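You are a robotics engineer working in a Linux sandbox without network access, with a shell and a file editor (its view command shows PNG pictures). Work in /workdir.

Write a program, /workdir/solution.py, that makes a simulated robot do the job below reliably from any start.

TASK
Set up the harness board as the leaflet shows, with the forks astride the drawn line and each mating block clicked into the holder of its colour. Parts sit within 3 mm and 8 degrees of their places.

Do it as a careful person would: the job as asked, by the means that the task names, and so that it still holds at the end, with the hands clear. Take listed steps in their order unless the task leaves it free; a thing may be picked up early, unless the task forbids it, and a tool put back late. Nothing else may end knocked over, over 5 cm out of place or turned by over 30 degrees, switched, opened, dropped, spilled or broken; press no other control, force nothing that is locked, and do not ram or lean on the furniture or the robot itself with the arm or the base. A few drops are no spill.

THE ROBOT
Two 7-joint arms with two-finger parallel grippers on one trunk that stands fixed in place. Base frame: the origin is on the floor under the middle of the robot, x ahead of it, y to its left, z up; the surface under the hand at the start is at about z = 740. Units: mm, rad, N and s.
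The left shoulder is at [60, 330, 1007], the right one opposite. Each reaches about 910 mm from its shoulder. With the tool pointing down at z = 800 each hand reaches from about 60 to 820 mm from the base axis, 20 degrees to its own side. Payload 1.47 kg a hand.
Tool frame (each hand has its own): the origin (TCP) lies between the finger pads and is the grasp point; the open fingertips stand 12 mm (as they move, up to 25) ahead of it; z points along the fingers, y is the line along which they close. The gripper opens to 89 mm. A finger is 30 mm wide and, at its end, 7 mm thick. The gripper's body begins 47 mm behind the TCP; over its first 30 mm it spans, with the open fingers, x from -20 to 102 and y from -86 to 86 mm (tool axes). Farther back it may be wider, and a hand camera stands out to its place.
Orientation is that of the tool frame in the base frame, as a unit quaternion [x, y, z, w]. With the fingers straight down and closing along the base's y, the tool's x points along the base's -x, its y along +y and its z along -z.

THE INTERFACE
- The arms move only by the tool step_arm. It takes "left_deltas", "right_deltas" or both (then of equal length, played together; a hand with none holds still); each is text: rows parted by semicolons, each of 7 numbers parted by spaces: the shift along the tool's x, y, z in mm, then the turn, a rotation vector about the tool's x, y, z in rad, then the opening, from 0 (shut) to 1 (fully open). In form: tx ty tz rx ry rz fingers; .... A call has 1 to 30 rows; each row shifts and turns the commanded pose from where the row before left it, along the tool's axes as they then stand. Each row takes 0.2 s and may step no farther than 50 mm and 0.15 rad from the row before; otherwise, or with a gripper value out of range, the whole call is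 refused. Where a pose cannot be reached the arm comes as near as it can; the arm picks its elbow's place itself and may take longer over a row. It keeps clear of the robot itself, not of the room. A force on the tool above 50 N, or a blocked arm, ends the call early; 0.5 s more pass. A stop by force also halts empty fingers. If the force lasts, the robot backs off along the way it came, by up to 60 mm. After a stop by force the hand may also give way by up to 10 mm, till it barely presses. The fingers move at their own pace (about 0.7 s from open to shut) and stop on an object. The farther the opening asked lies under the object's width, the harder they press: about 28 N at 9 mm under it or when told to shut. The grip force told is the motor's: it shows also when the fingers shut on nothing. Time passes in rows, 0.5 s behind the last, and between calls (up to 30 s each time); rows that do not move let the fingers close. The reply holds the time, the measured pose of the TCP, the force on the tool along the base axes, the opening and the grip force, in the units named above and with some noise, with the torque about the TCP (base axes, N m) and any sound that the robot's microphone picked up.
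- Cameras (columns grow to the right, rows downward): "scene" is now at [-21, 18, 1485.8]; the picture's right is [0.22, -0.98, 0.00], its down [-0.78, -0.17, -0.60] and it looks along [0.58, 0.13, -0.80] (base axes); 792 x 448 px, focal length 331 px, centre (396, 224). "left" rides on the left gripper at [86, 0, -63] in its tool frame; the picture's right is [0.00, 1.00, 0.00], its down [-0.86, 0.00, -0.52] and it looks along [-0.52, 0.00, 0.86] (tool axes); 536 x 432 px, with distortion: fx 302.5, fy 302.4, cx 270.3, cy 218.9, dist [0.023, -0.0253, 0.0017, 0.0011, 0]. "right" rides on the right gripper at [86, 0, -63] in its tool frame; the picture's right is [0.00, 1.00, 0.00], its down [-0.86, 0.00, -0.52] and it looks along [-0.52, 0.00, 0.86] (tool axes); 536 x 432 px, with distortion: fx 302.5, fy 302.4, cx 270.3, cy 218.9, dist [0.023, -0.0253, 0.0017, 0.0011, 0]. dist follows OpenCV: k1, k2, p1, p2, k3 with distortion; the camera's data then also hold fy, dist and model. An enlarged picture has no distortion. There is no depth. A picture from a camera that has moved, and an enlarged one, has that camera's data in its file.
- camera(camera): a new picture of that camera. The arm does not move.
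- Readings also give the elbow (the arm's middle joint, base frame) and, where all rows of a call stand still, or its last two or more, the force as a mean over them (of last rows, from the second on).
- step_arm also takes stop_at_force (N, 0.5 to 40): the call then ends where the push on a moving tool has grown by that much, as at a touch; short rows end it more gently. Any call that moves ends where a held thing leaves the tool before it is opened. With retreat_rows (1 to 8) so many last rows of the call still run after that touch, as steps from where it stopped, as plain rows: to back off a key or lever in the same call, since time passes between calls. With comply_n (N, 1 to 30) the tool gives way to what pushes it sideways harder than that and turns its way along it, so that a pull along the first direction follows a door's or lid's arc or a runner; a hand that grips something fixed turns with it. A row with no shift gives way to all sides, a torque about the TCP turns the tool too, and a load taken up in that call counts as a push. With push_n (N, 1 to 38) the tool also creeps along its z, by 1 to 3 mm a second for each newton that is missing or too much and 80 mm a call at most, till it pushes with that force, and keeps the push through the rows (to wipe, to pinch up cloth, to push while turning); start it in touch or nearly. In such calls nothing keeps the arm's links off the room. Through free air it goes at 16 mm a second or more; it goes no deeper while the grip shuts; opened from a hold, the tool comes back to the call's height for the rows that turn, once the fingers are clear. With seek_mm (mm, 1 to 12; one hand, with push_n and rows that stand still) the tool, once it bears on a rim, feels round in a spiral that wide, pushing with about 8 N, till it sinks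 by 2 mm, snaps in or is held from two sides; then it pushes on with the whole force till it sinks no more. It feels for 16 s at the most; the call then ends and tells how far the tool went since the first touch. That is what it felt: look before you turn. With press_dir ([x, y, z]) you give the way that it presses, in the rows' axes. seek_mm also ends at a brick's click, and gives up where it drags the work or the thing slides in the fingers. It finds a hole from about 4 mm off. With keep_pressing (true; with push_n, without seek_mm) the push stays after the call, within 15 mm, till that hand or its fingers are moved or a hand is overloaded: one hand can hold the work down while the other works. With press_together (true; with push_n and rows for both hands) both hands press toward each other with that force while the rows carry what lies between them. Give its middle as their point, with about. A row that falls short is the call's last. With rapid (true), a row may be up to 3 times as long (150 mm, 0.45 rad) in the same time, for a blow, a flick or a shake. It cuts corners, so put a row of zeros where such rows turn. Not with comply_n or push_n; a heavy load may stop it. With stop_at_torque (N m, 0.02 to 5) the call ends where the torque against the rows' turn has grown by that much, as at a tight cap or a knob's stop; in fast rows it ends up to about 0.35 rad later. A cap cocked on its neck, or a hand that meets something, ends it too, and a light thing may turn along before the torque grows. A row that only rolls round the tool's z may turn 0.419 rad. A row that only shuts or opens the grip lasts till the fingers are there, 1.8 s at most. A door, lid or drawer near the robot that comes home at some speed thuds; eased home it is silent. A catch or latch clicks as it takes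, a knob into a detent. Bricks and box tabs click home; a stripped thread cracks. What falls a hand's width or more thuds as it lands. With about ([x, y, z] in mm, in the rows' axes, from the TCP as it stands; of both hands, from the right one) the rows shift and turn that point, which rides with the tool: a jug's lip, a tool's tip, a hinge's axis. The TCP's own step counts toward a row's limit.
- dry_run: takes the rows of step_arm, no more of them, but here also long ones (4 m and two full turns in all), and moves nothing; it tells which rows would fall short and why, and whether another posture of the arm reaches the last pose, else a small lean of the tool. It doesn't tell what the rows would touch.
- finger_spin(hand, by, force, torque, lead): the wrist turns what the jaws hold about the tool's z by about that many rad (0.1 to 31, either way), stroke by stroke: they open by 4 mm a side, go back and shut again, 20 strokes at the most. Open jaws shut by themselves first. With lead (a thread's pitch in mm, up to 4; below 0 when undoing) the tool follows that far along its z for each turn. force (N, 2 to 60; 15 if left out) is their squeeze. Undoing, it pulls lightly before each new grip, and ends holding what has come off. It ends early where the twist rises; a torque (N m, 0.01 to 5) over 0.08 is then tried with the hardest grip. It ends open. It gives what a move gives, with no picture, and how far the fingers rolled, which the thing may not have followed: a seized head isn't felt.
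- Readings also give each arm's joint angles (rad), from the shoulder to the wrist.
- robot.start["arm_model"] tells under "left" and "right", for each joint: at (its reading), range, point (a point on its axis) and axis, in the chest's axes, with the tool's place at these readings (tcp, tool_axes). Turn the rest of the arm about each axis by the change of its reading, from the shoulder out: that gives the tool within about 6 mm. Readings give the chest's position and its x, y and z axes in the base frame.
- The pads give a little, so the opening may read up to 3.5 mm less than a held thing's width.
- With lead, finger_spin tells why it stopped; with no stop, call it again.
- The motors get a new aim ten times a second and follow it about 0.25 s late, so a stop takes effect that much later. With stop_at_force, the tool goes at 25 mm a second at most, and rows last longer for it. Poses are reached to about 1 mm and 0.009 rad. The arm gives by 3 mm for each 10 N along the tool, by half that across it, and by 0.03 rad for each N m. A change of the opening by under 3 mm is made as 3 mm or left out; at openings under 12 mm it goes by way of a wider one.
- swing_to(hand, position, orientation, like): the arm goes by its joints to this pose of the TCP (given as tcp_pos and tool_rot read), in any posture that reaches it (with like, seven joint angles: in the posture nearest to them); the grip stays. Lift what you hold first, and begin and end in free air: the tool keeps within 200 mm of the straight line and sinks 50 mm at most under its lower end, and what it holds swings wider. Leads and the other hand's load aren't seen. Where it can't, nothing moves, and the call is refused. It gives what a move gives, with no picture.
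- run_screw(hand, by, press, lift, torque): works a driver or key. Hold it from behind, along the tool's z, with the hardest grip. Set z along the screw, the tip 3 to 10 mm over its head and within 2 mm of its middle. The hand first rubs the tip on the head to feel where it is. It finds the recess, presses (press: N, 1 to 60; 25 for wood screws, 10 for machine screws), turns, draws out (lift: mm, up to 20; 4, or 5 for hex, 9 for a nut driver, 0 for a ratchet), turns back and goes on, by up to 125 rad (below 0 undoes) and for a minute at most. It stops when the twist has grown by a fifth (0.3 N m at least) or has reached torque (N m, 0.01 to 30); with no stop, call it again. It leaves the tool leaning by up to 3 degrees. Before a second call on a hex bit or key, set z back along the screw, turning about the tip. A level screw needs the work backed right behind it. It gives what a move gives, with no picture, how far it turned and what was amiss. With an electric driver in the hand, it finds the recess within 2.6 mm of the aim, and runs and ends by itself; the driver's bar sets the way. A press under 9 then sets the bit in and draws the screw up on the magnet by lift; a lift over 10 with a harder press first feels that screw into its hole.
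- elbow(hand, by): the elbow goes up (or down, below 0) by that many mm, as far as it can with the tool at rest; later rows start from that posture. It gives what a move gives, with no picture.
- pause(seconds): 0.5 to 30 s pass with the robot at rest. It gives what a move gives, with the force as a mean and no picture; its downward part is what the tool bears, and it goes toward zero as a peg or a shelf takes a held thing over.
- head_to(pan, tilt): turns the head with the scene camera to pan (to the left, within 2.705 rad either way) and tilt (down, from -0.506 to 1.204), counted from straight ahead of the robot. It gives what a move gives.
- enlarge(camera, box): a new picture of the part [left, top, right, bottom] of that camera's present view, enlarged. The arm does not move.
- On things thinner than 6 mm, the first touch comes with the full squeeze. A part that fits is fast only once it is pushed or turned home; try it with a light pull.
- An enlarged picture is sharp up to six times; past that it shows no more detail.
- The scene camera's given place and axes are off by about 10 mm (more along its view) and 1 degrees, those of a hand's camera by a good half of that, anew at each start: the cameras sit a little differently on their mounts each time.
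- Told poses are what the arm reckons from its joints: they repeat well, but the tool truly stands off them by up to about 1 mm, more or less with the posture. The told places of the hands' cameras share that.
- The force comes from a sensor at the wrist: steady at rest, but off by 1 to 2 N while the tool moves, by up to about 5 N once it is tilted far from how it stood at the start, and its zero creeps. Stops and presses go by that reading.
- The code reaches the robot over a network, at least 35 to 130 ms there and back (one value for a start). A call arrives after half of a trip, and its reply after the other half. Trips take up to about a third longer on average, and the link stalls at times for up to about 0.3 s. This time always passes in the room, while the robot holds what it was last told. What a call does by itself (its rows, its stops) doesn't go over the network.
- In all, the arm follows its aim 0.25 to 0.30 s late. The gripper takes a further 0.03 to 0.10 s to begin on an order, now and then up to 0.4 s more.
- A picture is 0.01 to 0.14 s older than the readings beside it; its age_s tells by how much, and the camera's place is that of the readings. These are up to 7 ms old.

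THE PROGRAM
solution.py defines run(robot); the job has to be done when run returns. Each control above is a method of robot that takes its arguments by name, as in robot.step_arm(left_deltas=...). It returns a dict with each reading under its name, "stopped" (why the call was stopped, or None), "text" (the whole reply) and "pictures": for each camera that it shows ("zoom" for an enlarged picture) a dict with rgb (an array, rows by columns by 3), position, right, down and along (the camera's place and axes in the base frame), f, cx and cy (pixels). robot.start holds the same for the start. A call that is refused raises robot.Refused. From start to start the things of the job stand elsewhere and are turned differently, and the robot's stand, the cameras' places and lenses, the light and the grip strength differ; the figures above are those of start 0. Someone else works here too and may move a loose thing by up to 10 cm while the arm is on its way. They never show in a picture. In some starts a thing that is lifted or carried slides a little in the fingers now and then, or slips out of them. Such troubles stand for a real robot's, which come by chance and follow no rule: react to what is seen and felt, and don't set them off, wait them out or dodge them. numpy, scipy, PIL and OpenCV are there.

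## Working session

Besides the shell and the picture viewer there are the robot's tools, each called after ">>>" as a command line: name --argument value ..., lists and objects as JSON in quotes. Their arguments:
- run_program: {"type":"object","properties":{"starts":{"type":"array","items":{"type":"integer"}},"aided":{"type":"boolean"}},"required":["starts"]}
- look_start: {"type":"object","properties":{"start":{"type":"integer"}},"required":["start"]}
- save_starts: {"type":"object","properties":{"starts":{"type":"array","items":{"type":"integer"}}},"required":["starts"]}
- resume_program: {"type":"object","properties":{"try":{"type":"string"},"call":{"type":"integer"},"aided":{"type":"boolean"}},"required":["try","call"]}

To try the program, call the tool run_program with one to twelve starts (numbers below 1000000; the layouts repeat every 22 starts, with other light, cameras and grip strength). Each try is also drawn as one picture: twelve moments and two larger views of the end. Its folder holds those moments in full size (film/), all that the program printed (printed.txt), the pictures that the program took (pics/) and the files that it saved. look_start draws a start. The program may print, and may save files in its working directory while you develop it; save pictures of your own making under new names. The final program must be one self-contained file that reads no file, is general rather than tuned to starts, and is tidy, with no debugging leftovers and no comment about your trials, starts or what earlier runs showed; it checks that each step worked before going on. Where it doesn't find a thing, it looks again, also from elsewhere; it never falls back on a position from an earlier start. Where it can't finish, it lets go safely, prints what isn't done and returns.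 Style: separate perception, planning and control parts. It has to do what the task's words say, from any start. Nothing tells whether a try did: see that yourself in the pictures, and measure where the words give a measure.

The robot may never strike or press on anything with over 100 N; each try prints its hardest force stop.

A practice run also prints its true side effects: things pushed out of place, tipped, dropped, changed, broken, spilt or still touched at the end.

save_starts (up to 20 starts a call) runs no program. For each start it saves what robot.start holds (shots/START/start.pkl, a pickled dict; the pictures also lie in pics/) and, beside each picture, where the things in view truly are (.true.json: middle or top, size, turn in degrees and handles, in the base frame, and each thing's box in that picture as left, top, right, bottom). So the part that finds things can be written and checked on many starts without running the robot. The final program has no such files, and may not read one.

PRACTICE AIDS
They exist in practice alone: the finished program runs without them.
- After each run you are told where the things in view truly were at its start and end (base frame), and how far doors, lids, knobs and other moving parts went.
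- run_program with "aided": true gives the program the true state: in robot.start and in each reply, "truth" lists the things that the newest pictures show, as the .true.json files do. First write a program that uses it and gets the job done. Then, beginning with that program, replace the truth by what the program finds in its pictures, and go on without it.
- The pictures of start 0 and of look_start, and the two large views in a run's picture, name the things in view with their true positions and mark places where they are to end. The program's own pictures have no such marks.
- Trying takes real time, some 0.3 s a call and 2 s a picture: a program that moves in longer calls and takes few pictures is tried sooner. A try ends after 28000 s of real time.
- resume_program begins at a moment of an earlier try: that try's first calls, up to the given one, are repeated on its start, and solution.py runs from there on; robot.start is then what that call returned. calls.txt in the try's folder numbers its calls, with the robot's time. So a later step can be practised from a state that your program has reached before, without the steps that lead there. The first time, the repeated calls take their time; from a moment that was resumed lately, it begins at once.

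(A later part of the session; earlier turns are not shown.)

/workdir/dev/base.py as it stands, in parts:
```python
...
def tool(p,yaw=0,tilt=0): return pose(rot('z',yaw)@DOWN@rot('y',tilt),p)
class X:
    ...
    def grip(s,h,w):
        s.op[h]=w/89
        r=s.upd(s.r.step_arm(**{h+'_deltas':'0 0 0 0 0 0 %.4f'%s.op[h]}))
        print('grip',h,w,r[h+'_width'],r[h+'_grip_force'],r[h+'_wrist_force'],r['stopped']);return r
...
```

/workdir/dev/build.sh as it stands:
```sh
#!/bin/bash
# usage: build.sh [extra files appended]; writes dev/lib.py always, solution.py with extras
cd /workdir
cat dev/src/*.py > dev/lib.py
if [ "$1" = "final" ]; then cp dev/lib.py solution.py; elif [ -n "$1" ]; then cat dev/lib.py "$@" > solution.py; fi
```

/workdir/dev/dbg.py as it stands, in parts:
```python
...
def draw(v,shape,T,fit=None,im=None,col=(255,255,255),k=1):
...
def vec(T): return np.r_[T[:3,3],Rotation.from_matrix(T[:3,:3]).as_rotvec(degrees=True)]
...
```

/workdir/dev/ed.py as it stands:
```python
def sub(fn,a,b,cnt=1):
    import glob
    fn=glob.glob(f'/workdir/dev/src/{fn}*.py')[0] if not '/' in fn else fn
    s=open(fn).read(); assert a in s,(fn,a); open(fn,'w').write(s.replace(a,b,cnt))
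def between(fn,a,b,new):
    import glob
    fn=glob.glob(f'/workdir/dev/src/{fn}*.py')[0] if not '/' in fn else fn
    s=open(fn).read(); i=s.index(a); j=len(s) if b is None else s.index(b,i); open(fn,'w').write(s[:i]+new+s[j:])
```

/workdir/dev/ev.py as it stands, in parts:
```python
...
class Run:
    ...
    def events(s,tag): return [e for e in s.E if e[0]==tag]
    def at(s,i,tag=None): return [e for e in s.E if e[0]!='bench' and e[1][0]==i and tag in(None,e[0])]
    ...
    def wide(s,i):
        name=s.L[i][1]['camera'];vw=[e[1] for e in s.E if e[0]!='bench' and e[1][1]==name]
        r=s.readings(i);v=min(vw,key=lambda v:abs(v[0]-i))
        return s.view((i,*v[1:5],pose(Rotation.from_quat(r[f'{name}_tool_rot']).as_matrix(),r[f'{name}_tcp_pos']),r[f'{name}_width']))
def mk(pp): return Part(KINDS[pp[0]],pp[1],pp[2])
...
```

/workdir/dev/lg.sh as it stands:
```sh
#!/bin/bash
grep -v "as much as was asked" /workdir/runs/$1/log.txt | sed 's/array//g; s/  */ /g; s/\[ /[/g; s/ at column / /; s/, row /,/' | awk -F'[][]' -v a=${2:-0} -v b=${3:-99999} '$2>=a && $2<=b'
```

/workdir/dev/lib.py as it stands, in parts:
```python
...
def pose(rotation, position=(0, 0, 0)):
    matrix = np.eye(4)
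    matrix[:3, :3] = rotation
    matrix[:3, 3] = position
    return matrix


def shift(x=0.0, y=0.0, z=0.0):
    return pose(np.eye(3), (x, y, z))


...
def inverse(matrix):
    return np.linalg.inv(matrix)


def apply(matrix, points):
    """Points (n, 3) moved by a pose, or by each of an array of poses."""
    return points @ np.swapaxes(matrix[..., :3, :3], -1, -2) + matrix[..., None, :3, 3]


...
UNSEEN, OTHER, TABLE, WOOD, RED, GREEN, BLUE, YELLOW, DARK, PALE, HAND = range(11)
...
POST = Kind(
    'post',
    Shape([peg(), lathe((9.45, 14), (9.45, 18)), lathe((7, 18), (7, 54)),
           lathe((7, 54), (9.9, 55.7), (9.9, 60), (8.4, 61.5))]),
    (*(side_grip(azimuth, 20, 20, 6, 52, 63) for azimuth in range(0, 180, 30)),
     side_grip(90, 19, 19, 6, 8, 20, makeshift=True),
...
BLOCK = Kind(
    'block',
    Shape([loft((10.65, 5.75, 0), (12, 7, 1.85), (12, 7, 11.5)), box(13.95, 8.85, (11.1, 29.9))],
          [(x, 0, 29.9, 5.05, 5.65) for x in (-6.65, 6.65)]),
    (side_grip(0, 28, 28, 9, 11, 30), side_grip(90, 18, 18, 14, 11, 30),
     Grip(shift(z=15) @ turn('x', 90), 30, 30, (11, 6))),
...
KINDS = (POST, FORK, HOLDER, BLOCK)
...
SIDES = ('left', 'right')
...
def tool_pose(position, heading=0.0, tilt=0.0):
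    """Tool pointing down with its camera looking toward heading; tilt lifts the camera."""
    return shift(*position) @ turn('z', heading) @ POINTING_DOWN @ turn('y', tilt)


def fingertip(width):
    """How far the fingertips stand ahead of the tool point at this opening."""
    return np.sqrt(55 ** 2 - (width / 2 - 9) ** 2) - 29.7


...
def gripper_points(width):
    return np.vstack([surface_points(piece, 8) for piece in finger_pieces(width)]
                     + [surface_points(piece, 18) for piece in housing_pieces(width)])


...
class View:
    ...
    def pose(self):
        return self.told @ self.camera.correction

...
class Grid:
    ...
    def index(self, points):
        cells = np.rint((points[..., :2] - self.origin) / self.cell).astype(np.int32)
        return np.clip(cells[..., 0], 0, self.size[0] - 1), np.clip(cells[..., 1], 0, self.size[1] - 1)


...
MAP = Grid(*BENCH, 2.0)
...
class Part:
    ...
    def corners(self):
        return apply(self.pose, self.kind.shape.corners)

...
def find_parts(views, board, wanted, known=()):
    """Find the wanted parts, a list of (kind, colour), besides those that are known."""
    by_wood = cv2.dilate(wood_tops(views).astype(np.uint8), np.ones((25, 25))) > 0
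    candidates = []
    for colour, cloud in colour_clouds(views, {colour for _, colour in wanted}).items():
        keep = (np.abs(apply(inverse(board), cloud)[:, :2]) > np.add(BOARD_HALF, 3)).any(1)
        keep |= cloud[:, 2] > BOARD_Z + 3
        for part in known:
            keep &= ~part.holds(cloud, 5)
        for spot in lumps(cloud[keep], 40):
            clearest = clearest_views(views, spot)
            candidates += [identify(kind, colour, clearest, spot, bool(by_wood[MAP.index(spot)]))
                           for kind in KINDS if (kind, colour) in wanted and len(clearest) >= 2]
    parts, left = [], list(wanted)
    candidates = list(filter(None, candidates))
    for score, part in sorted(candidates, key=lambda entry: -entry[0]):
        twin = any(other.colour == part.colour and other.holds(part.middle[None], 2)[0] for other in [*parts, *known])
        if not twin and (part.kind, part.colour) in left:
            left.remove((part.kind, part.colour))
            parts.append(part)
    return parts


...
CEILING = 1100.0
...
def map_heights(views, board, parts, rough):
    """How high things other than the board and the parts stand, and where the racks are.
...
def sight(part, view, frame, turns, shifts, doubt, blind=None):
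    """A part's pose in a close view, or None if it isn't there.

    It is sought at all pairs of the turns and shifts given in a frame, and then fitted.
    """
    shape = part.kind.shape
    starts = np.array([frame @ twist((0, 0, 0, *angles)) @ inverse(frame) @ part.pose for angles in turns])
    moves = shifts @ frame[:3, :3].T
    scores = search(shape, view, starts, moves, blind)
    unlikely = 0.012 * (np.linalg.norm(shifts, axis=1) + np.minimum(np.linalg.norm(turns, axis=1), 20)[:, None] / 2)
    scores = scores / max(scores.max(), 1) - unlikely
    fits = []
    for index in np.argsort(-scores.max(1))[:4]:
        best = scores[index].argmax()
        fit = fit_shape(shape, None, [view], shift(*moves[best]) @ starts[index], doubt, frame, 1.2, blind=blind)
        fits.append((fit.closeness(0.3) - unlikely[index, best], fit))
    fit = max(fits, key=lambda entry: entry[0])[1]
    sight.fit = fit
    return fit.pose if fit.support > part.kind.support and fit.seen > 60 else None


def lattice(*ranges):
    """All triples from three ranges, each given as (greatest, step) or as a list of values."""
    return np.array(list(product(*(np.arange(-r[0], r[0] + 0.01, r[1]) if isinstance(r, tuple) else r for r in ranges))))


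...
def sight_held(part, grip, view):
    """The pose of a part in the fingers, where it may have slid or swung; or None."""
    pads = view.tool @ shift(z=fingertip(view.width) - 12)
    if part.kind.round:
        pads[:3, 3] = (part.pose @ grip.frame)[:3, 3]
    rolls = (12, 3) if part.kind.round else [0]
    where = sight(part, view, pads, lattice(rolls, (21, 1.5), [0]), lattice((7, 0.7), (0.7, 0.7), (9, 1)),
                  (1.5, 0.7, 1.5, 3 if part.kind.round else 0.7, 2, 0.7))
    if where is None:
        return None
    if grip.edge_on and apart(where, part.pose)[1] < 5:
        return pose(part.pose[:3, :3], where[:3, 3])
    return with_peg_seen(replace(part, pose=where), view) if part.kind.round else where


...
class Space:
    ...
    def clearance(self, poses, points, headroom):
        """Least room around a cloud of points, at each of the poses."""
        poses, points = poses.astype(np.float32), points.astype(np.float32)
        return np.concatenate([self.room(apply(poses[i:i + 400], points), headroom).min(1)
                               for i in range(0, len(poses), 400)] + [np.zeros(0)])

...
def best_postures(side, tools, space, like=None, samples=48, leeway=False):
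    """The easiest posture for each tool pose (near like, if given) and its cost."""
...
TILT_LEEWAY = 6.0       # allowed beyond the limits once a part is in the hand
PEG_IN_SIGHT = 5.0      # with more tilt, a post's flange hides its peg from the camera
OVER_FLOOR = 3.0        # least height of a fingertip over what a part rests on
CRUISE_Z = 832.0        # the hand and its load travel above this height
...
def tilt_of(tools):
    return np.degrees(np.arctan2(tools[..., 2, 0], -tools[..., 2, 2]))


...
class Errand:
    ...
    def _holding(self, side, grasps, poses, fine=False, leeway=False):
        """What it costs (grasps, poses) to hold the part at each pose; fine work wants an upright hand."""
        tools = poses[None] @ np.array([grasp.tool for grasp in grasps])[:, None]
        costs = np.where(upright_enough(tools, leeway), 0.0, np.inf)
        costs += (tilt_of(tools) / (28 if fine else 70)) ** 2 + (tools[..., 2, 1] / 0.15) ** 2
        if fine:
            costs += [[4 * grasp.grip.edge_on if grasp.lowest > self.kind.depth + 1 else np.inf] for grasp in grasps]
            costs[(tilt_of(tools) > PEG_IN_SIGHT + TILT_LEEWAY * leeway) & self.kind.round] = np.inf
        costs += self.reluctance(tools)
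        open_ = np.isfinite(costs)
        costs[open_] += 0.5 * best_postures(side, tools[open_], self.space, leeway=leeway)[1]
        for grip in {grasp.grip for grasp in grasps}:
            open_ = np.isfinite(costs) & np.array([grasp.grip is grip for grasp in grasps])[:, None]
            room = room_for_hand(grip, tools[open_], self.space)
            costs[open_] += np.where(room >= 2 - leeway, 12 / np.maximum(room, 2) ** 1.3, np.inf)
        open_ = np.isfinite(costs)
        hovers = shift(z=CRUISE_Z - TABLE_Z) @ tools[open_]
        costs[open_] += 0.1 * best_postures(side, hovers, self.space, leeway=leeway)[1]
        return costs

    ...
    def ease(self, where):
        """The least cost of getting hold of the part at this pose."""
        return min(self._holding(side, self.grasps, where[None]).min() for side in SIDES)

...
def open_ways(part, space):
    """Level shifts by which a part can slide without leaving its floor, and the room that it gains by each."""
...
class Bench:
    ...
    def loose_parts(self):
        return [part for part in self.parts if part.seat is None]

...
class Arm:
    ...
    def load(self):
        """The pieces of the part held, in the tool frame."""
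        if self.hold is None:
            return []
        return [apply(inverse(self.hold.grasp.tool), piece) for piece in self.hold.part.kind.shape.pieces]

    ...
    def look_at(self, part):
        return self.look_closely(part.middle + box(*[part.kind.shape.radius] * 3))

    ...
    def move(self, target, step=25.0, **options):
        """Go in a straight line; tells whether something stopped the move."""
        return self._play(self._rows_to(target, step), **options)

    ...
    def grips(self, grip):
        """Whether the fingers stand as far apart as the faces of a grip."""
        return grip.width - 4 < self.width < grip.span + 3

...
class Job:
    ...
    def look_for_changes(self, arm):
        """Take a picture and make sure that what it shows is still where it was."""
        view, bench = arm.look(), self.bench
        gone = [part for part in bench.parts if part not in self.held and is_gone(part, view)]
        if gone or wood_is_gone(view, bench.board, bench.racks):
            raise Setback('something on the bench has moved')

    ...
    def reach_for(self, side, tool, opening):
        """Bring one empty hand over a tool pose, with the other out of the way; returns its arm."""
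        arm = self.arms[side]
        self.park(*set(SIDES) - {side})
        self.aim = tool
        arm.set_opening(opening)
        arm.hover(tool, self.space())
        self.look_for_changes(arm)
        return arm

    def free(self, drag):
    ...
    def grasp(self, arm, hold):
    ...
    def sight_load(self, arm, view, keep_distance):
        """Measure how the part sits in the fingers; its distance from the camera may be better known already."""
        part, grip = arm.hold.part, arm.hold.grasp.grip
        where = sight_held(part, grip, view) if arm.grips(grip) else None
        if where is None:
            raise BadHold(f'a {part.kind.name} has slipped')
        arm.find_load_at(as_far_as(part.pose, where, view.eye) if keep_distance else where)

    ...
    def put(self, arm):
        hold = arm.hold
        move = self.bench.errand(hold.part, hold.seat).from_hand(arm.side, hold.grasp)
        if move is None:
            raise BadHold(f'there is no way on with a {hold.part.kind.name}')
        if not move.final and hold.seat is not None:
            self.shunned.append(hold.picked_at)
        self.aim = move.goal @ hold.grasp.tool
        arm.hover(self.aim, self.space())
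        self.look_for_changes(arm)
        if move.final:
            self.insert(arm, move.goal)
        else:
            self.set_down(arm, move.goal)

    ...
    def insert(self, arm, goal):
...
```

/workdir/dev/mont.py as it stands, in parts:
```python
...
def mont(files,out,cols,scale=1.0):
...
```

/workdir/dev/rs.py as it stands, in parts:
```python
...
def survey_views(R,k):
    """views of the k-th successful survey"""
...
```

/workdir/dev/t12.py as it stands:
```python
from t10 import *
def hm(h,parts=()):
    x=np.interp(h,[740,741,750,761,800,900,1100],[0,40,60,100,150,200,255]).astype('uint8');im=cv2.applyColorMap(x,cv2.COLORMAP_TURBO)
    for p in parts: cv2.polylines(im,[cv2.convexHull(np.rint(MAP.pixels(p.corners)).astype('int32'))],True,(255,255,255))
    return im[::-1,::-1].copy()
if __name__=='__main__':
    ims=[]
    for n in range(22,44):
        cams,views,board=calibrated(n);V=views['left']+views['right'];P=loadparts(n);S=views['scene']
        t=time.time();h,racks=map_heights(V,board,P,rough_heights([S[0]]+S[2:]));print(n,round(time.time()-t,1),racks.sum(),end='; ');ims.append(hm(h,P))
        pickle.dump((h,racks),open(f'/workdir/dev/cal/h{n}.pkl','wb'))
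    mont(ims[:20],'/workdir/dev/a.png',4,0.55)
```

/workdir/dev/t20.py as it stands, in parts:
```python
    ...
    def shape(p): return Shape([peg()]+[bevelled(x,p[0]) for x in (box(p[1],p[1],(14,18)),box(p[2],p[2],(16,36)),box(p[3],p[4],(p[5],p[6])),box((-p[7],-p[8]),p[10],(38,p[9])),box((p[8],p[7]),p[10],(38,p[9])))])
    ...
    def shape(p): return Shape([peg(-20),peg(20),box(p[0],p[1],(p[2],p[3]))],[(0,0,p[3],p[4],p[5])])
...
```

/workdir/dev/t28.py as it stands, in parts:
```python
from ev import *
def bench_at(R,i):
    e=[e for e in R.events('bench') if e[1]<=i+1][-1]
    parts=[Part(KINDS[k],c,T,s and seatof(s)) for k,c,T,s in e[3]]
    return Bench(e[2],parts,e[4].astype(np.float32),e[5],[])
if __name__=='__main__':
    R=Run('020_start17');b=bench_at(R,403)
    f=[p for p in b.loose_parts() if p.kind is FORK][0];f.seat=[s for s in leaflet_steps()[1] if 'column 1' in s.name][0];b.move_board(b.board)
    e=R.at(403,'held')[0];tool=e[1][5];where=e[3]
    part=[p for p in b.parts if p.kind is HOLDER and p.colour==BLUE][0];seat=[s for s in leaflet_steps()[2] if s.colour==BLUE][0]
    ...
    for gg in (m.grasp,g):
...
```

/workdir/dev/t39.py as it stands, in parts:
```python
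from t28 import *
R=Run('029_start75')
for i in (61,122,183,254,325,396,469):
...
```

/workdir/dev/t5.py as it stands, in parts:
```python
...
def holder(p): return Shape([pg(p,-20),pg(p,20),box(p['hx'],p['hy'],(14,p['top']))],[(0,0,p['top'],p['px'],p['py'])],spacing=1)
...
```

```bash
cd /workdir/dev && export OMP_NUM_THREADS=1 OPENBLAS_NUM_THREADS=1 && cat > t40.py <<'E'
from rs import *
from t28 import bench_at
R=Run('029_start75')
e,V=survey_views(R,0);b=bench_at(R,e[1])
b.heights,b.racks=map_heights(V,b.board,b.parts,np.full(MAP.size,CEILING,np.float32))
part=[p for p in b.loose_parts() if p.kind is POST][0]
errand=b.errand(part,None)
space, axis = errand.space, part.pose[:3, 2]
top = np.r_[apply(part.pose, part.kind.shape.heart[None])[0, :2], part.corners[:, 2].max()]
print(top)
touches = ((0, 0, 0), (0, 11, 0.7), (0, -11, 0.7), (20, 14, 1), (-20, -14, 1), (-36, -14, 2))
names=[(h,t,e) for h in range(0,360,15) for t,e,_ in touches]
tools = np.array([tool_pose(top, heading, tilt) @ shift(edge, 0, -fingertip(0)) for heading in range(0, 360, 15) for tilt, edge, _ in touches])
room=space.clearance(tools, gripper_points(0), 5)
reach=np.isfinite([best_postures(side, tools, space)[1] for side in SIDES]).any(0)
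print([(n,r,bool(c)) for n,r,c in zip(names,room.tolist(),reach) if r>=1])
for way, gain in open_ways(part, space):
    lag = 0.75 * part.kind.round * (way - (way @ axis) * axis) * (1, 1, 0)
    under = (np.abs(apply(inverse(tools), (top - lag)[None])[:, 0] - (0, 0, fingertip(0))) < (14.5, 6, 2)).all(1)
    path = np.array([shift(*point) for point in np.linspace(0, way + lag, 5)])
    room = np.min([space.clearance(point @ tools, gripper_points(0), 5) for point in path], axis=0)
    reach=np.isfinite([sum(best_postures(side, end @ tools, space)[1] / 4 for end in path[[0, -1]]) for side in SIDES]).any(0)
    print(way.round(0)[:2],round(gain,1),errand.ease(shift(*way) @ part.pose).round(1),under.sum(),(room>=1).sum(),reach.sum(),(under&(room>=1)).sum(),(reach&(room>=1)).sum(),(under&(room>=1)&reach).sum())
from t12 import hm
h=b.space().heights;im=hm(h,[part])[::-1,::-1];c=MAP.index(part.middle);im=np.pad(im,((100,100),(100,100),(0,0)))[c[0]:c[0]+200,c[1]:c[1]+200][::-1,::-1]
cv2.imwrite('a.png',cv2.resize(im,None,fx=3,fy=3,interpolation=0))
E
python t40.py
```

```text
[706.62  12.57 759.78]
[((0, 0, -11), 7.0, False), ((0, -20, -14), 3.0, True), ((15, 0, -11), 5.0, False), ((30, 0, -11), 3.0, False), ((45, 0, -11), 3.0, False), ((45, -20, -14), 5.0, True), ((45, -36, -14), 3.0, True), ((60, 0, -11), 3.0, False), ((60, -20, -14), 5.0, True), ((60, -36, -14), 3.0, True), ((75, -20, -14), 5.0, True), ((75, -36, -14), 3.0, True), ((90, 0, 0), 3.0, False), ((90, 0, 11), 3.0, False), ((90, 20, 14), 3.0, True), ((90, -20, -14), 5.0, True), ((90, -36, -14), 5.0, True), ((105, 0, 0), 1.0, False), ((105, 0, 11), 3.0, False), ((105, 20, 14), 5.0, True), ((105, -20, -14), 1.0, False), ((105, -36, -14), 3.0, True), ((120, 0, 11), 3.0, False), ((120, 20, 14), 5.0, True), ((135, 0, 11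), 3.0, False), ((135, 20, 14), 5.0, True), ((150, 20, 14), 7.0, True), ((165, 20, 14), 7.0, True), ((180, 20, 14), 3.0, True), ((210, 20, 14), 5.0, True), ((225, 0, 11), 3.0, False), ((225, 20, 14), 5.0, True), ((240, 0, 11), 3.0, False), ((240, 20, 14), 5.0, True), ((255, 20, 14), 5.0, True), ((270, 0, 0), 3.0, False), ((270, 0, -11), 3.0, False), ((270, 20, 14), 5.0, True), ((270, -20, -14), 3.0, True), ((285, 0, 0), 1.0, False), ((285, 0, -11), 3.0, False), ((285, 20, 14), 1.0, False), ((300, 0, -11), 3.0, False), ((300, -20, -14), 1.0, True), ((315, 0, -11), 3.0, False), ((315, -20, -14), 5.0, True), ((330, 0, -11), 3.0, False), ((330, -20, -14), 7.0, True), ((345, 0, -11), 5.0, False), ((345, -20, -14), 7.0, True)]
[ 2. -7.] 1.8 inf 114 49 44 32 26 9
[ 4. -5.] 4.1 inf 105 47 40 26 25 6
[ 6. -3.] 5.8 inf 93 47 39 21 25 5
[ 7. -1.] 6.5 inf 93 47 39 21 25 5
[7. 2.] 6.3 inf 93 47 39 21 25 5
[5. 4.] 5.3 inf 105 47 43 26 25 6
[3. 6.] 3.4 inf 114 46 56 30 22 6
[ 2. 20.] 2.6 inf 144 30 60 30 14 14
[  6. -19.] 5.0 inf 88 46 39 18 24 3
[ 13. -15.] 10.4 3.1 16 47 37 0 23 0
[18. -9.] 12.9 1.3 16 44 35 0 21 0
[20. -2.] 13.6 1.0 8 42 35 0 19 0
[19.  6.] 13.4 2.5 16 44 35 0 21 0
[15. 13.] 12.4 3.6 16 47 37 0 23 0
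[ 9. 18.] 9.1 inf 88 44 40 18 20 1
[ 4. 35.] 4.1 inf 144 19 60 19 7 7
[ 10. -34.] 8.3 inf 20 46 37 0 22 0
[ 22. -27.] 13.9 1.3 4 39 32 0 15 0
[ 31. -17.] 13.9 1.1 4 9 27 0 5 0
[35. -4.] 13.3 1.6 0 1 25 0 1 0
[34. 10.] 13.6 1.6 4 4 27 0 3 0
[27. 22.] 14.0 1.5 4 30 30 0 11 0
[17. 31.] 12.9 1.9 20 42 35 0 16 0
[ 6. 55.] 6.3 inf 144 14 58 14 4 4
[ 16. -53.] 11.8 1.1 6 42 35 0 20 0
[ 35. -43.] 13.3 1.4 0 1 23 0 1 0
[ 48. -26.] 4.9 2.3 0 0 9 0 0 0
[43. 35.] 9.7 inf 0 0 22 0 0 0
[26. 48.] 14.0 2.1 6 35 32 0 9 0
[ 8. 80.] 8.9 inf 144 14 56 14 4 4
[ 23. -77.] 13.8 0.5 4 29 30 0 12 0
[ 51. -62.] 2.8 inf 0 0 12 0 0 0
[38. 70.] 12.2 1.7 4 1 27 0 1 0
```

View /workdir/dev/a.png

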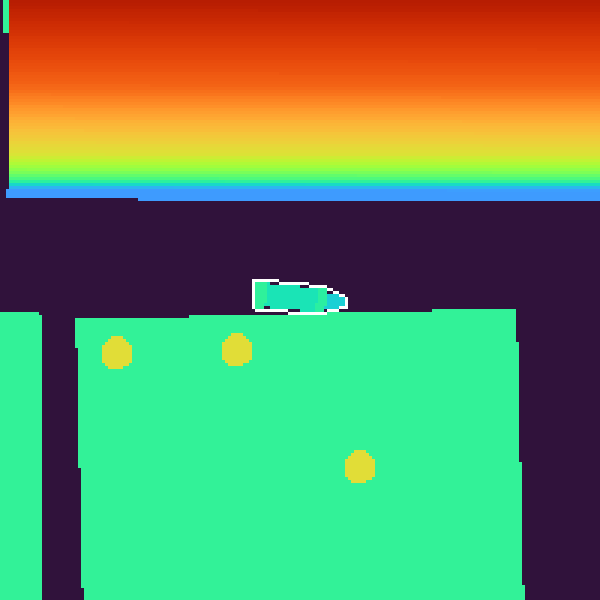

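```bash
cd /workdir && dev/lg.sh 028_start66 | grep -B8 -A6 SETBACK | cut -c1-170; echo ======; dev/lg.sh 028_start69 | grep -B6 -A4 SETBACK | cut -c1-170
```

```text
[380] feel 3 left 5.2
[382] PLAN block [420. -240. 755.] red block 0,2.5 left w 18 tilt 51>51 final cost 5.8
[390] rest block (([421.4, -240.9, 755.2]), ([0.6, 1.6, 0.3, 0. , -2. , -0.5])) sup 1.00 
[395] grip 17.8
[397] held block (([421.6, -240.1, 847. ]), ([-1.5, 0.1, -0.1, -0. , 2.2, 0.1])) sup 1.00 
[401] held block (([645.6, 67.5, 799.4]), ([-0. , 0. , -0.5, -0. , 0.2, -0.2])) sup 0.89 
[401] seat red block 0,2.5 None
[402] seat red block 0,2.5 None
[402] SETBACK the place of the red block 0,2.5 is not in sight
[465] SURVEY [523.7 70.2 760. 0. 0. 169.1] 15 parts, 3 loose
[469] held block (([421.2, 419.8, 847.2]), ([-0.3, 0.1, 0.1, 0. , 0.5, 0.3])) sup 1.00 
[472] feel 3 left 4.7
[474] PLAN block [420. 420. 755.] red block 0,2.5 left w 28 tilt 0>0 final cost 1.0
[478] rest block (([419.2, 420.3, 754.8]), ([0.7, 0.2, -0.2, -0. , 0.3, -0.1])) sup 0.91 
[483] grip 28.0
======
[63] SURVEY [587. -59. 760. 0. 0. -89.9] 15 parts, 15 loose
[63] PLAN post [353.1 170.6 770.8] post 2,0 right w 20 tilt -0>0 final cost 1.3
[69] rest post (([353.3, 170.9, 770.7]), ([0.3, 0.3, -0. , -0.1, -0.3, -0.6])) sup 0.93 
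[74] grip 19.0
[76] held post (([352.6, 171.6, 863.6]), ([0.6, 0.6, 0.4, 0.2, -1.4, -16.6])) sup 0.89 
[80] SETBACK the right hand met something
[146] SURVEY [586.9 -59. 760. 0. 0. -89.9] 15 parts, 15 loose
[151] SETBACK the right hand met something
[156] feel 3 left 24.0
[221] SURVEY [586.9 -59. 760. 0. 0. -89.9] 15 parts, 15 loose
[221] PLAN post [511.6 269.9 770.8] post 2,0 left w 20 tilt -13>-13 final cost 1.5
[226] rest post (([512.5, 268.8, 770.8]), ([1. , -1. , 0. , 0.2, -0.2, -0.9])) sup 0.84 
--
[641] PUSH block w 28 tilt -24 short 2.4 True
[643] PLAN block [728. -167.5 748.9] green block 4.5,4 right w 30 tilt -13>-13 [375. 134.9 748.9] cost 9.1
[650] rest block (([728.6, -165.5, 749.9]), ([1.4, 0.9, -1.5, -0.4, 0.1, 0.4])) sup 1.00 
[655] grip 29.9
[657] held block (([726.2, -165.7, 841.9]), ([-1.4, 1.1, -0.6, -0.1, 0.3, -1. ])) sup 1.00 
[658] reply stopped (right hand): the held thing left the tool; the commanded pose is now the measured ['heard: thud']
[658] SETBACK the right arm was stopped on its way
[721] SURVEY [587.1 -59. 760. 0. 0. -89.9] 15 parts, 1 loose
[721] PLAN block [714.8 -170. 748.9] green block 4.5,4 right w 28 tilt 0>-0 [375. 134.9 748.9] cost 8.6
[727] rest block (([715.4, -168.8, 750. ]), ([1.1, 1. , 0.3, -0.4, 1. , -0.1])) sup 1.00 
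[732] grip 27.9
```

```bash
cd /workdir/dev && export OMP_NUM_THREADS=1 OPENBLAS_NUM_THREADS=1 && python - <<'E'
from ev import *
R=Run('028_start69')
for i in list(range(76,83))+list(range(147,158)):
    n,kw,r=R.L[i]
    if isinstance(r,dict) and 'right_tcp_pos' in r:
        print(i,n,{k:v for k,v in kw.items() if k in('stop_at_force',)},np.array(r['right_tcp_pos']),np.array(r['right_wrist_force']),np.array(r['right_wrist_torque']),r['right_width'],np.array(r['right_joint angles']),np.array(r['right_elbow']),str(r['stopped'])[:60])
b=[e for e in R.events('bench')][0]
for k,c,T,s in b[3]: print(KINDS[k].name,T[:3,3])
print(vec(b[2]))
E
python ev.py 3 0.8 028_start66 401 402 028_start69 79p
```

```text
77 swing_to {} [524.1 105.9 894. ] [-0.2 -0.2  0.5] [ 0.01 -0.02  0.  ] 19.0 [ 0.68  0.63  0.1   1.38 -0.07  1.12  0.22] [ 222.9 -190.8 1214. ] None
78 swing_to {} [666.3 -18.7 890.7] [-0.2  0.1  0.2] [-0.03 -0.03  0.  ] 18.7 [ 0.47  0.82  0.01  1.07 -0.01  1.23 -1.91] [ 283.1 -217.  1169. ] None
80 step_arm {'stop_at_force': 6} [665.4 -17.9 831.3] [-0.3  0.2  0.5] [-0.03 -0.08  0.  ] 18.7 [ 0.47  0.86  0.02  1.17 -0.03  1.08 -1.89] [ 289.  -212.9 1158.1] stopped in row 13 (right hand): the force on the tool change
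81 step_arm {} [665.7 -17.9 889.7] [-0.4 -0.1  0.2] [ 0.   -0.06  0.  ] 18.7 [ 0.46  0.82  0.03  1.07 -0.03  1.23 -1.89] [ 282.9 -217.1 1168. ] None
82 swing_to {} [ 624.5 -306.6 1028.7] [-0.1  0.2  0.5] [-0.03 -0.02  0.  ] 18.7 [ 0.06  0.29 -0.01  1.5  -0.02  1.33 -0.49] [ 193.9 -323.  1273. ] None
147 swing_to {} [ 439.8 -490.2 1099.5] [-1.3  0.9  0.6] [-0.14 -0.18  0.02] 18.7 [-0.44 -0.22  0.04  1.89 -0.01  1.47  1.43] [  48.9 -323.1 1304. ] None
148 swing_to {} [ 629.6 -308.2 1032.6] [-0.5  0.4  0.2] [-0.07 -0.08  0.01] 18.7 [ 0.04  0.32  0.01  1.44 -0.03  1.38  0.56] [ 203.  -322.9 1268.1] None
149 swing_to {} [666.9 -17.4 889.8] [-0.4  0.5 -0.1] [-0.08 -0.06  0.01] 18.7 [ 0.47  0.87  0.04  0.99 -0.06  1.29 -0.31] [ 289.2 -212.9 1157. ] None
151 step_arm {'stop_at_force': 6} [667.3 -18.2 831.2] [-0.6  0.3  0.5] [-0.04 -0.11  0.01] 18.7 [ 0.46  0.91  0.04  1.08 -0.06  1.16 -0.3 ] [ 294.2 -211.1 1147. ] stopped in row 13 (right hand): the force on the tool change
152 step_arm {} [667.  -18.9 890.9] [-0.3 -0.1  0.3] [ 0.01 -0.04  0.01] 18.7 [ 0.46  0.87  0.04  0.98 -0.06  1.3  -0.31] [ 289.  -214.3 1157. ] None
153 swing_to {} [490.2 150.5 893.8] [-0.2  0.8  0.1] [-0.13 -0.03  0.02] 18.7 [ 0.78  0.66  0.09  1.32 -0.07  1.15 -1.24] [ 215.  -171.  1206.2] None
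154 swing_to {} [268.7 224.8 890.4] [-0.1  0.   0.3] [-0.01 -0.02  0.01] 18.7 [ 1.11  0.46  0.11  1.66 -0.05  1.   -2.19] [ 133.  -168.  1245.9] None
155 step_arm {'stop_at_force': 5} [270.3 223.9 812.5] [-0.6  0.6  0.1] [-0.1  -0.08  0.01] 18.7 [ 1.1   0.57  0.12  1.73 -0.08  0.82 -2.17] [ 145.  -145.9 1225. ] None
156 step_arm {'stop_at_force': 3} [270.3 224.3 811.5] [-0.3  0.2  0.9] [-0.07 -0.04  0.01] 18.7 [ 1.1   0.57  0.12  1.72 -0.08  0.82 -2.17] [ 146.  -146.2 1225. ] stopped in row 4 (right hand): the force on the tool changed
157 step_arm {} [270.3 224.3 811.5] [-0.4  0.6  0.2] [-0.11 -0.07  0.01] 27.5 [ 1.1   0.57  0.12  1.72 -0.08  0.82 -2.17] [ 146.  -146.2 1225. ] None
holder [ 374.09 -350.1   752.86]
fork [672.75 282.92 739.98]
holder [ 515.31 -368.66  752.99]
block [ 411.56 -121.46  748.91]
fork [309.2  -54.33 740.  ]
fork [411.29  32.81 740.  ]
holder [ 785.5  -334.81  740.03]
block [ 590.93 -394.67  748.92]
post [610.14 245.78 740.02]
fork [417.59 -75.73 740.02]
fork [729.81 -97.65 740.03]
post [353.11 170.6  740.01]
post [511.26 270.13 740.01]
post [741.48  55.   740.04]
block [ 719.55 -154.6   748.87]
[586.95 -58.96 760.     0.     0.   -89.88]
```

View /workdir/dev/a.png

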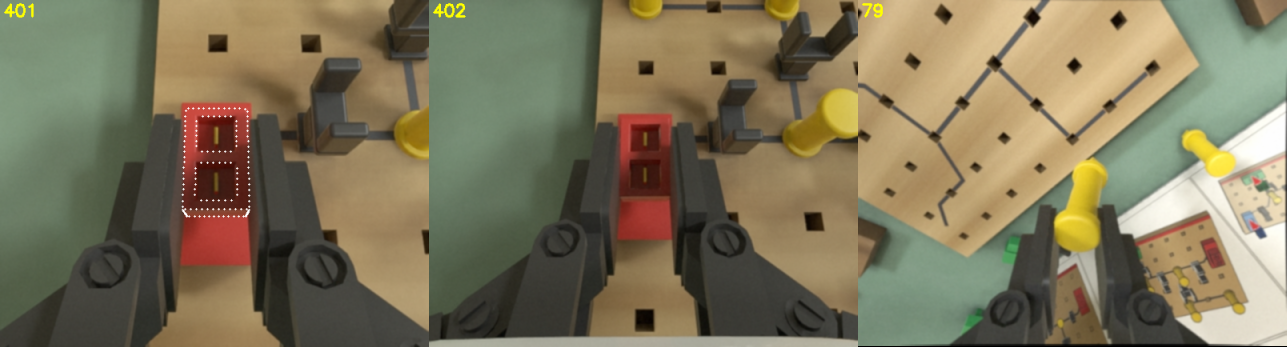

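```bash
cd /workdir/dev && export OMP_NUM_THREADS=1 OPENBLAS_NUM_THREADS=1 && python - <<'E'
from ev import *
import os
for d in sorted(glob.glob('/workdir/runs/02[0-9]_*')):
    if not os.path.exists(d+'/ev.pkl'): continue
    E=pickle.load(open(d+'/ev.pkl','rb'))
    for e in E:
        if e[0]=='held':
            p=mk(e[2]);tool=e[1][5]
            if e[3] is None: print(d[-11:],e[1][0],p.kind.name,'None');continue
            q=replace(p,pose=e[3]);dl=tool[:3,:3].T@(q.middle-p.middle);ang=np.degrees(np.arccos(np.clip(q.pose[:3,2]@p.pose[:3,2],-1,1)))
            if np.linalg.norm(dl)>4 or ang>8: print(d[-11:],e[1][0],p.kind.name,dl.round(1),ang.round(0),'tilt',tilt_of(tool).round(0))
E
grep -h SETBACK /workdir/runs/02[0-9]_*/log.txt | sed 's/^\[[0-9]*\] //; s/ at column.*row [0-9.]*//' | sort | uniq -c | sort -rn
```

```text
020_start17 136 fork [-1.9 -0.3  4. ] 0.0 tilt -37.0
/020_start5 489 holder [-1.5 -0.2  3.7] 2.0 tilt 26.0
023_start45 240 fork [-1.4 -0.7  2.7] 12.0 tilt -25.0
023_start45 244 fork None
023_start45 326 fork [-3.4 -0.6  2.8] 1.0 tilt -38.0
023_start45 330 fork None
023_start45 477 fork [-5.3  0.3  5.5] 1.0 tilt -28.0
023_start46 298 holder [0.8 0.2 5.3] 4.0 tilt -9.0
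023_start56 318 fork [-3.2 -0.   4. ] 0.0 tilt 13.0
023_start56 1668 block [-7.1 -0.   1.4] 5.0 tilt 65.0
024_start78 470 holder [-2.7 -0.2  3.4] 5.0 tilt 27.0
024_start78 491 block [-0.8  0.1  4.4] 2.0 tilt 63.0
028_start69 304 post [-1.4 -2.   5.7] 14.0 tilt 1.0
     14 SETBACK the place of the red block is not in sight
     11 SETBACK the views of the board disagree
     11 SETBACK the left arm was stopped on its way
      8 SETBACK no post can be taken
      7 SETBACK the right arm cannot get there (it found no way there; nothing moved)
      6 SETBACK the fingers missed a block
      4 SETBACK the right arm was stopped on its way
      4 SETBACK the left hand was stopped as it rose
      4 SETBACK no block can be taken
      3 SETBACK the right hand met something
      3 SETBACK the red block does not go in
      3 SETBACK the left arm cannot get there (it found no way there; nothing moved)
      3 SETBACK the fingers missed a holder
      3 SETBACK something on the bench has moved
      2 SETBACK the right hand was stopped as it rose
      2 SETBACK the left hand met something
      2 SETBACK the left arm has no free way
      2 SETBACK a fork has slipped
      1 SETBACK the post does not go in
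      1 SETBACK the place of the red holder is not in sight
      1 SETBACK the place of the post is not in sight
      1 SETBACK the green block does not go in
      1 SETBACK the fingers missed a fork
      1 SETBACK a block cannot be taken as it lies
```

```bash
cd /workdir/dev && export OMP_NUM_THREADS=1 OPENBLAS_NUM_THREADS=1 && python - <<'E'
from ed import *
sub('28','''    where = sight(part, view, pads, lattice(rolls, (21, 1.5), [0]), lattice((7, 0.7), (0.7, 0.7), (9, 1)),
                  (1.5, 0.7, 1.5, 3 if part.kind.round else 0.7, 2, 0.7))
''','''    sunk = np.round(-4 * pads[2, :3] / (0.7, 1, 1)) * (0.7, 0, 1)
    where = sight(part, view, pads, lattice(rolls, (21, 1.5), [0]), lattice((9.1, 0.7), (0.7, 0.7), (11, 1)) + sunk,
                  (1.5, 0.7, 1.5, 3 if part.kind.round else 0.7, 2, 0.7))
''')
sub('70','''        self.look_for_changes(arm)
        if move.final:''','''        self.look_for_changes(arm)
        self.sight_load(arm, arm.look_at(hold.part), hold.grasp.grip.edge_on)
        if move.final:''')
sub('70','''        hold = arm.hold
        self.sight_load(arm, arm.look_at(hold.part), hold.grasp.grip.edge_on)
        tool = goal''','''        hold = arm.hold
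        tool = goal''')
E
./build.sh; cat > t42.py <<'E'
from ev import *
R=Run('028_start69')
e=R.at(76,'held')[0];G=inverse(e[1][5])@e[3];ims=[]
for i in (79,150):
    v=R.wide(i);p=Part(POST,YELLOW,v.tool@G);t=time.time()
    w=sight_held(p,POST.grips[0],v);print(i,None if w is None else v.tool[:3,:3].T@(w-p.pose)[:3,3],sight.fit.support,time.time()-t)
    ims.append(draw(v,POST.shape,w if w is not None else p.pose,k=2)[250:650,350:750])
mont(ims,'a.png',2,1)
E
python t42.py
```

```text
79 [10.48 11.66 11.48] 0.7952333573491489 5.1922926902771
150 [ 6.58 12.1  11.68] 0.9043759329620613 5.239875078201294
```

View /workdir/dev/a.png

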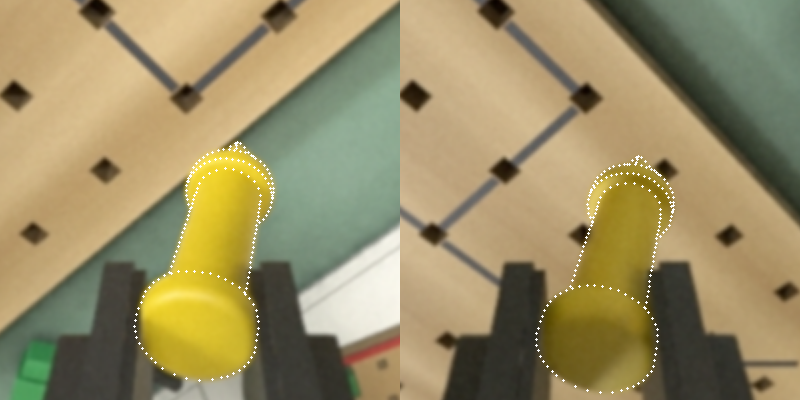

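```bash
cd /workdir/dev && export OMP_NUM_THREADS=1 OPENBLAS_NUM_THREADS=1 && python - <<'E'
from ev import *
import os
c=Counter()
for d in sorted(glob.glob('/workdir/runs/02[3-9]_*')):
    if not os.path.exists(d+'/ev.pkl'): continue
    E=pickle.load(open(d+'/ev.pkl','rb'))
    for e in E:
        if e[0]=='seat':
            c[e[2].split(' at')[0].split()[-1],int(round(tilt_of(e[1][5])/13)*13),int(round(e[1][6]/2)*2),e[5] is not None]+=1
for k in sorted(c): print(k,c[k])
E
```

```text
('block', -39, 28, True) 8
('block', -26, 18, False) 2
('block', -26, 28, True) 72
('block', -13, 18, False) 2
('block', -13, 28, False) 1
('block', -13, 28, True) 12
('block', 0, 18, False) 2
('block', 0, 18, True) 7
('block', 0, 28, False) 1
('block', 0, 28, True) 37
('block', 13, 18, False) 2
('block', 13, 18, True) 1
('block', 13, 28, False) 2
('block', 13, 28, True) 2
('block', 26, 28, False) 1
('block', 52, 18, False) 2
('block', 52, 18, True) 4
('block', 65, 28, True) 1
('fork', -39, 26, True) 3
('fork', -26, 26, True) 15
('fork', -13, 12, True) 2
('fork', -13, 26, True) 13
('fork', 0, 26, True) 113
('fork', 13, 12, True) 2
('fork', 13, 26, True) 6
('fork', 26, 26, True) 1
('fork', 39, 26, True) 2
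('holder', -39, 56, True) 2
('holder', -26, 56, True) 2
('holder', -13, 56, True) 10
('holder', 0, 56, True) 63
('holder', 13, 56, True) 7
('holder', 26, 26, False) 1
('holder', 26, 26, True) 2
('holder', 26, 56, True) 2
('holder', 39, 56, True) 1
('holder', 52, 56, True) 1
('holder', 65, 56, True) 1
('post', -39, 20, True) 3
('post', -26, 20, True) 9
('post', -13, 20, True) 35
('post', 0, 20, True) 65
```

```bash
cd /workdir/dev && export OMP_NUM_THREADS=1 OPENBLAS_NUM_THREADS=1 && python - <<'E'
from ed import *
sub('44','''PEG_IN_SIGHT = 5.0      # with more tilt, a post's flange hides its peg from the camera
''','''# With more tilt, a post's flange hides its peg from the camera, and a block hides its holder.
TILT_IN_SIGHT = {POST: 5.0, BLOCK: 30.0}
''')
sub('44','''costs[(tilt_of(tools) > PEG_IN_SIGHT + TILT_LEEWAY * leeway) & self.kind.round] = np.inf''','''costs[tilt_of(tools) > TILT_IN_SIGHT.get(self.kind, 90) + TILT_LEEWAY * leeway] = np.inf''')
E
./build.sh; cat t13.py; (time python t13.py) 2>&1 | tail -30
```

```text
from t10 import *
def simulate(n):
    cor,board=pickle.load(open(f'/workdir/dev/cal/{n}.pkl','rb'));h,racks=pickle.load(open(f'/workdir/dev/cal/h{n}.pkl','rb'))
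    b=Bench(board,loadparts(n),h,racks,[]);out=[];t=time.time();hops=0
    for step in leaflet_steps():
        for it in range(16):
            seats=[s for s in step if not any(p.seat is s for p in b.parts) and any(p.kind is s.kind and p.colour==s.colour for p in b.loose_parts())]
            if not seats: break
            r=plan_next(b,seats)
            if r is None: out.append('FAIL'+str([(p.kind.name,p.middle.round().tolist()) for p in b.loose_parts() if p.kind is step[0].kind]));break
            hops+=1
            if isinstance(r,Drag): out.append('DRAG');break
            part,seat,m=r.part,r.seat,r.move
            t0,t1=tilt_of(part.pose@m.grasp.tool),tilt_of(m.goal@m.grasp.tool)
            if not m.final or m.cost>5 or abs(t1)>15: out.append(f"{part.kind.name[0]}{m.side[0].upper()}{t0:.0f}{'>' if m.final else '~' if seat else '!'}{t1:.0f}({m.cost:.0f})")
            part.pose=m.goal
            if m.final: part.seat=seat
    return f'{n} {time.time()-t:.0f}s {hops}: '+' '.join(out)
if __name__=='__main__':
    from multiprocessing import Pool
    ns=[int(a) for a in sys.argv[1:]] or range(22,44)
    with Pool(2) as P:
        for r in P.imap(simulate,ns): print(r,flush=True)
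22 47s 17: pL-39>-39(5) hR26~26(5) bR-26~64(6) bR64>-26(7) bR64>-26(5)
23 52s 18: fL26>26(3) fR-3~-3(8) fL67>-26(4) hR26>26(3) bR51~-39(6) bR64>-26(4) bR51~-39(7)
24 22s 16: bR64>-26(6) bL64>-26(4) bR51~-39(6)
25 31s 19: hR-26~-26(8) hR64>-26(4) hR64~-26(6) bL-26~64(6) bR-39~51(6) bR-13~-13(8) bL64>-26(4)
26 26s 18: pL-26>-26(3) bR51~-39(6) bR-26~64(6) bR51~-39(6)
27 21s 16: hR-26~-26(5) hR26>26(3) bR64>-26(5) bL13~13(9) bR64>-26(4)
28 20s 18: pL-26>-26(3) fL-26>-26(2) fL-13>-13(7) hR-26>-26(4) bR51~-39(7) bL26~26(10) bL64>-26(4) bR26~26(8) bL64>-26(4)
29 27s 18: bR-26~64(6) bR51~-39(7) bL51~-39(7)
30 49s 20: pL0~0(8) pR64>-26(4) fR39>39(5) fL12~12(15) fL63>-13(6) bR51~-39(6) bR-13~-13(9) bL64>-26(4) bR-26~64(6)
31 21s 17: bR64>-26(5) bR26~26(9) bL64>-26(4) bR-26~64(6)
32 18s 17: hR39>39(6) bR51~-39(6) bR64>-26(4) bR-26~64(6)
33 31s 19: fL-39~-39(11) bL51~-39(7) bR0~0(8) bR64>-26(4) bR51~-39(6)
34 26s 17: fL26>26(3) fL13>13(6) bR-26~64(6) bR0~0(8) bL64>-26(4) bL64>-26(5)
35 29s 19: fL10~10(9) fL67>-26(4) bR-0~0(10) bR64~-26(6) bL64>-26(6) bR-26~64(6)
36 27s 16: bR64>-26(6) bR64>-26(4) bR51~-39(6)
37 25s 18: bL13~13(8) bR64>-26(4) bR-26~64(6) bR26~26(9) bL64>-26(4)
38 16s 18: hR-39>-39(5) bR51~-39(6) bR51~-39(6) bR-26~64(6)
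39 42s 19: pL-26>-26(3) pL-26>-26(3) pL13~13(14) pR64>-26(4) fL-26>-26(2) fL39>39(8) hR-26>-26(4) hR0~0(4) bL-26~64(7) bR64>-26(4) bR51~-39(6)
40 21s 19: pL-26>-26(3) pL13~13(12) pL64>-26(4) fL3~3(8) fL67>-26(4) hR26>26(5) bL-26~64(7) bR64>-26(4) bR51~-39(6)
41 16s 18: bR-26~64(6) bR-26~64(6) bR51~-39(6)
42 15s 17: bL51~-39(6) bR51~-39(6) bL64>-26(5)
43 28s 17: bR64>-26(4) bR-26~64(6) bL13~13(9) bL64>-26(4)

real	5m14.030s
user	9m24.813s
sys	0m1.293s
```

```bash
cd /workdir/dev && python - <<'E'
from ed import *
sub('28','''    sight.fit = fit
''','')
E
cat > build.sh <<'E'
#!/bin/bash
# usage: build.sh [final | extra files appended]; writes dev/lib.py always
cd /workdir
cat dev/src/*.py | sed 's/^\(    fit = max(fits, key=lambda entry: entry\[0\])\[1\]\)$/\1; sight.fit = fit/' > dev/lib.py
if [ "$1" = "final" ]; then cat dev/src/*.py > solution.py; elif [ -n "$1" ]; then cat dev/lib.py "$@" > solution.py; fi
E
./build.sh; grep -c "sight.fit" lib.py; awk 'length>120{print FILENAME": "FNR": "$0}' src/*.py; python -m pyflakes lib.py 2>&1 | head; python - <<'E'
import ast,re,glob
src=''.join(open(f).read() for f in sorted(glob.glob('/workdir/dev/src/*.py')))
t=ast.parse(src)
from collections import Counter
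defs=[]
for n in ast.walk(t):
    if isinstance(n,(ast.FunctionDef,ast.ClassDef)): defs.append(n.name)
    if isinstance(n,ast.Name) and isinstance(n.ctx,ast.Store): defs.append(n.id)
    if isinstance(n,ast.Attribute) and isinstance(n.ctx,ast.Store): defs.append(n.attr)
    if isinstance(n,ast.alias): defs.append(n.asname or n.name)
    if isinstance(n,ast.arg): defs.append(n.arg)
loads=Counter([n.id for n in ast.walk(t) if isinstance(n,ast.Name) and isinstance(n.ctx,ast.Load)]+[n.attr for n in ast.walk(t) if isinstance(n,ast.Attribute) and isinstance(n.ctx,ast.Load)])
print(sorted({d for d in defs if not loads[d]}))
for f in ast.walk(t):
    if isinstance(f,ast.FunctionDef):
        st={n.id for n in ast.walk(f) if isinstance(n,ast.Name) and isinstance(n.ctx,ast.Store)}|{a.arg for a in f.args.args}
        ld={n.id for n in ast.walk(f) if isinstance(n,ast.Name) and isinstance(n.ctx,ast.Load)}
        u=st-ld-{'_','self'}
        if u: print(f.name,u)
E
```

```text
1
src/28_closeup.py: 104:     return np.array(list(product(*(np.arange(-r[0], r[0] + 0.01, r[1]) if isinstance(r, tuple) else r for r in ranges))))
src/28_closeup.py: 110:     yaws = [0] if part.kind.round and not lying else np.add.outer([0, 90, 180, -90][:1 + 3 * lying], np.arange(-12, 13, 3))
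python3.13: No module named pyflakes
['_', '__init__', 'run']
find_parts {'score'}
```

```bash
cd /workdir/dev && python - <<'E'
from ed import *
sub('28','''    return np.array(list(product(*(np.arange(-r[0], r[0] + 0.01, r[1]) if isinstance(r, tuple) else r for r in ranges))))
''','''    values = [np.arange(-r[0], r[0] + 0.01, r[1]) if isinstance(r, tuple) else r for r in ranges]
    return np.array(list(product(*values)))
''')
sub('28','''    yaws = [0] if part.kind.round and not lying else np.add.outer([0, 90, 180, -90][:1 + 3 * lying], np.arange(-12, 13, 3))
    return sight(part, view, shift(*part.middle), lattice([0], [0], np.ravel(yaws)), lattice((6, 0.75), (6, 0.75), [0]),
''','''    quarters = [0, 90, 180, -90] if lying else [0]
    yaws = [0] if part.kind.round and not lying else np.add.outer(quarters, np.arange(-12, 13, 3)).ravel()
    return sight(part, view, shift(*part.middle), lattice([0], [0], yaws), lattice((6, 0.75), (6, 0.75), [0]),
''')
sub('24','''    candidates = list(filter(None, candidates))
    for score, part in sorted(candidates, key=lambda entry: -entry[0]):''','''    for _, part in sorted(filter(None, candidates), key=lambda entry: -entry[0]):''')
E
./build.sh dev/rec.py; python -c "import sys; sys.path.insert(0,'/workdir'); import solution"
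```

```text
(no output)
```

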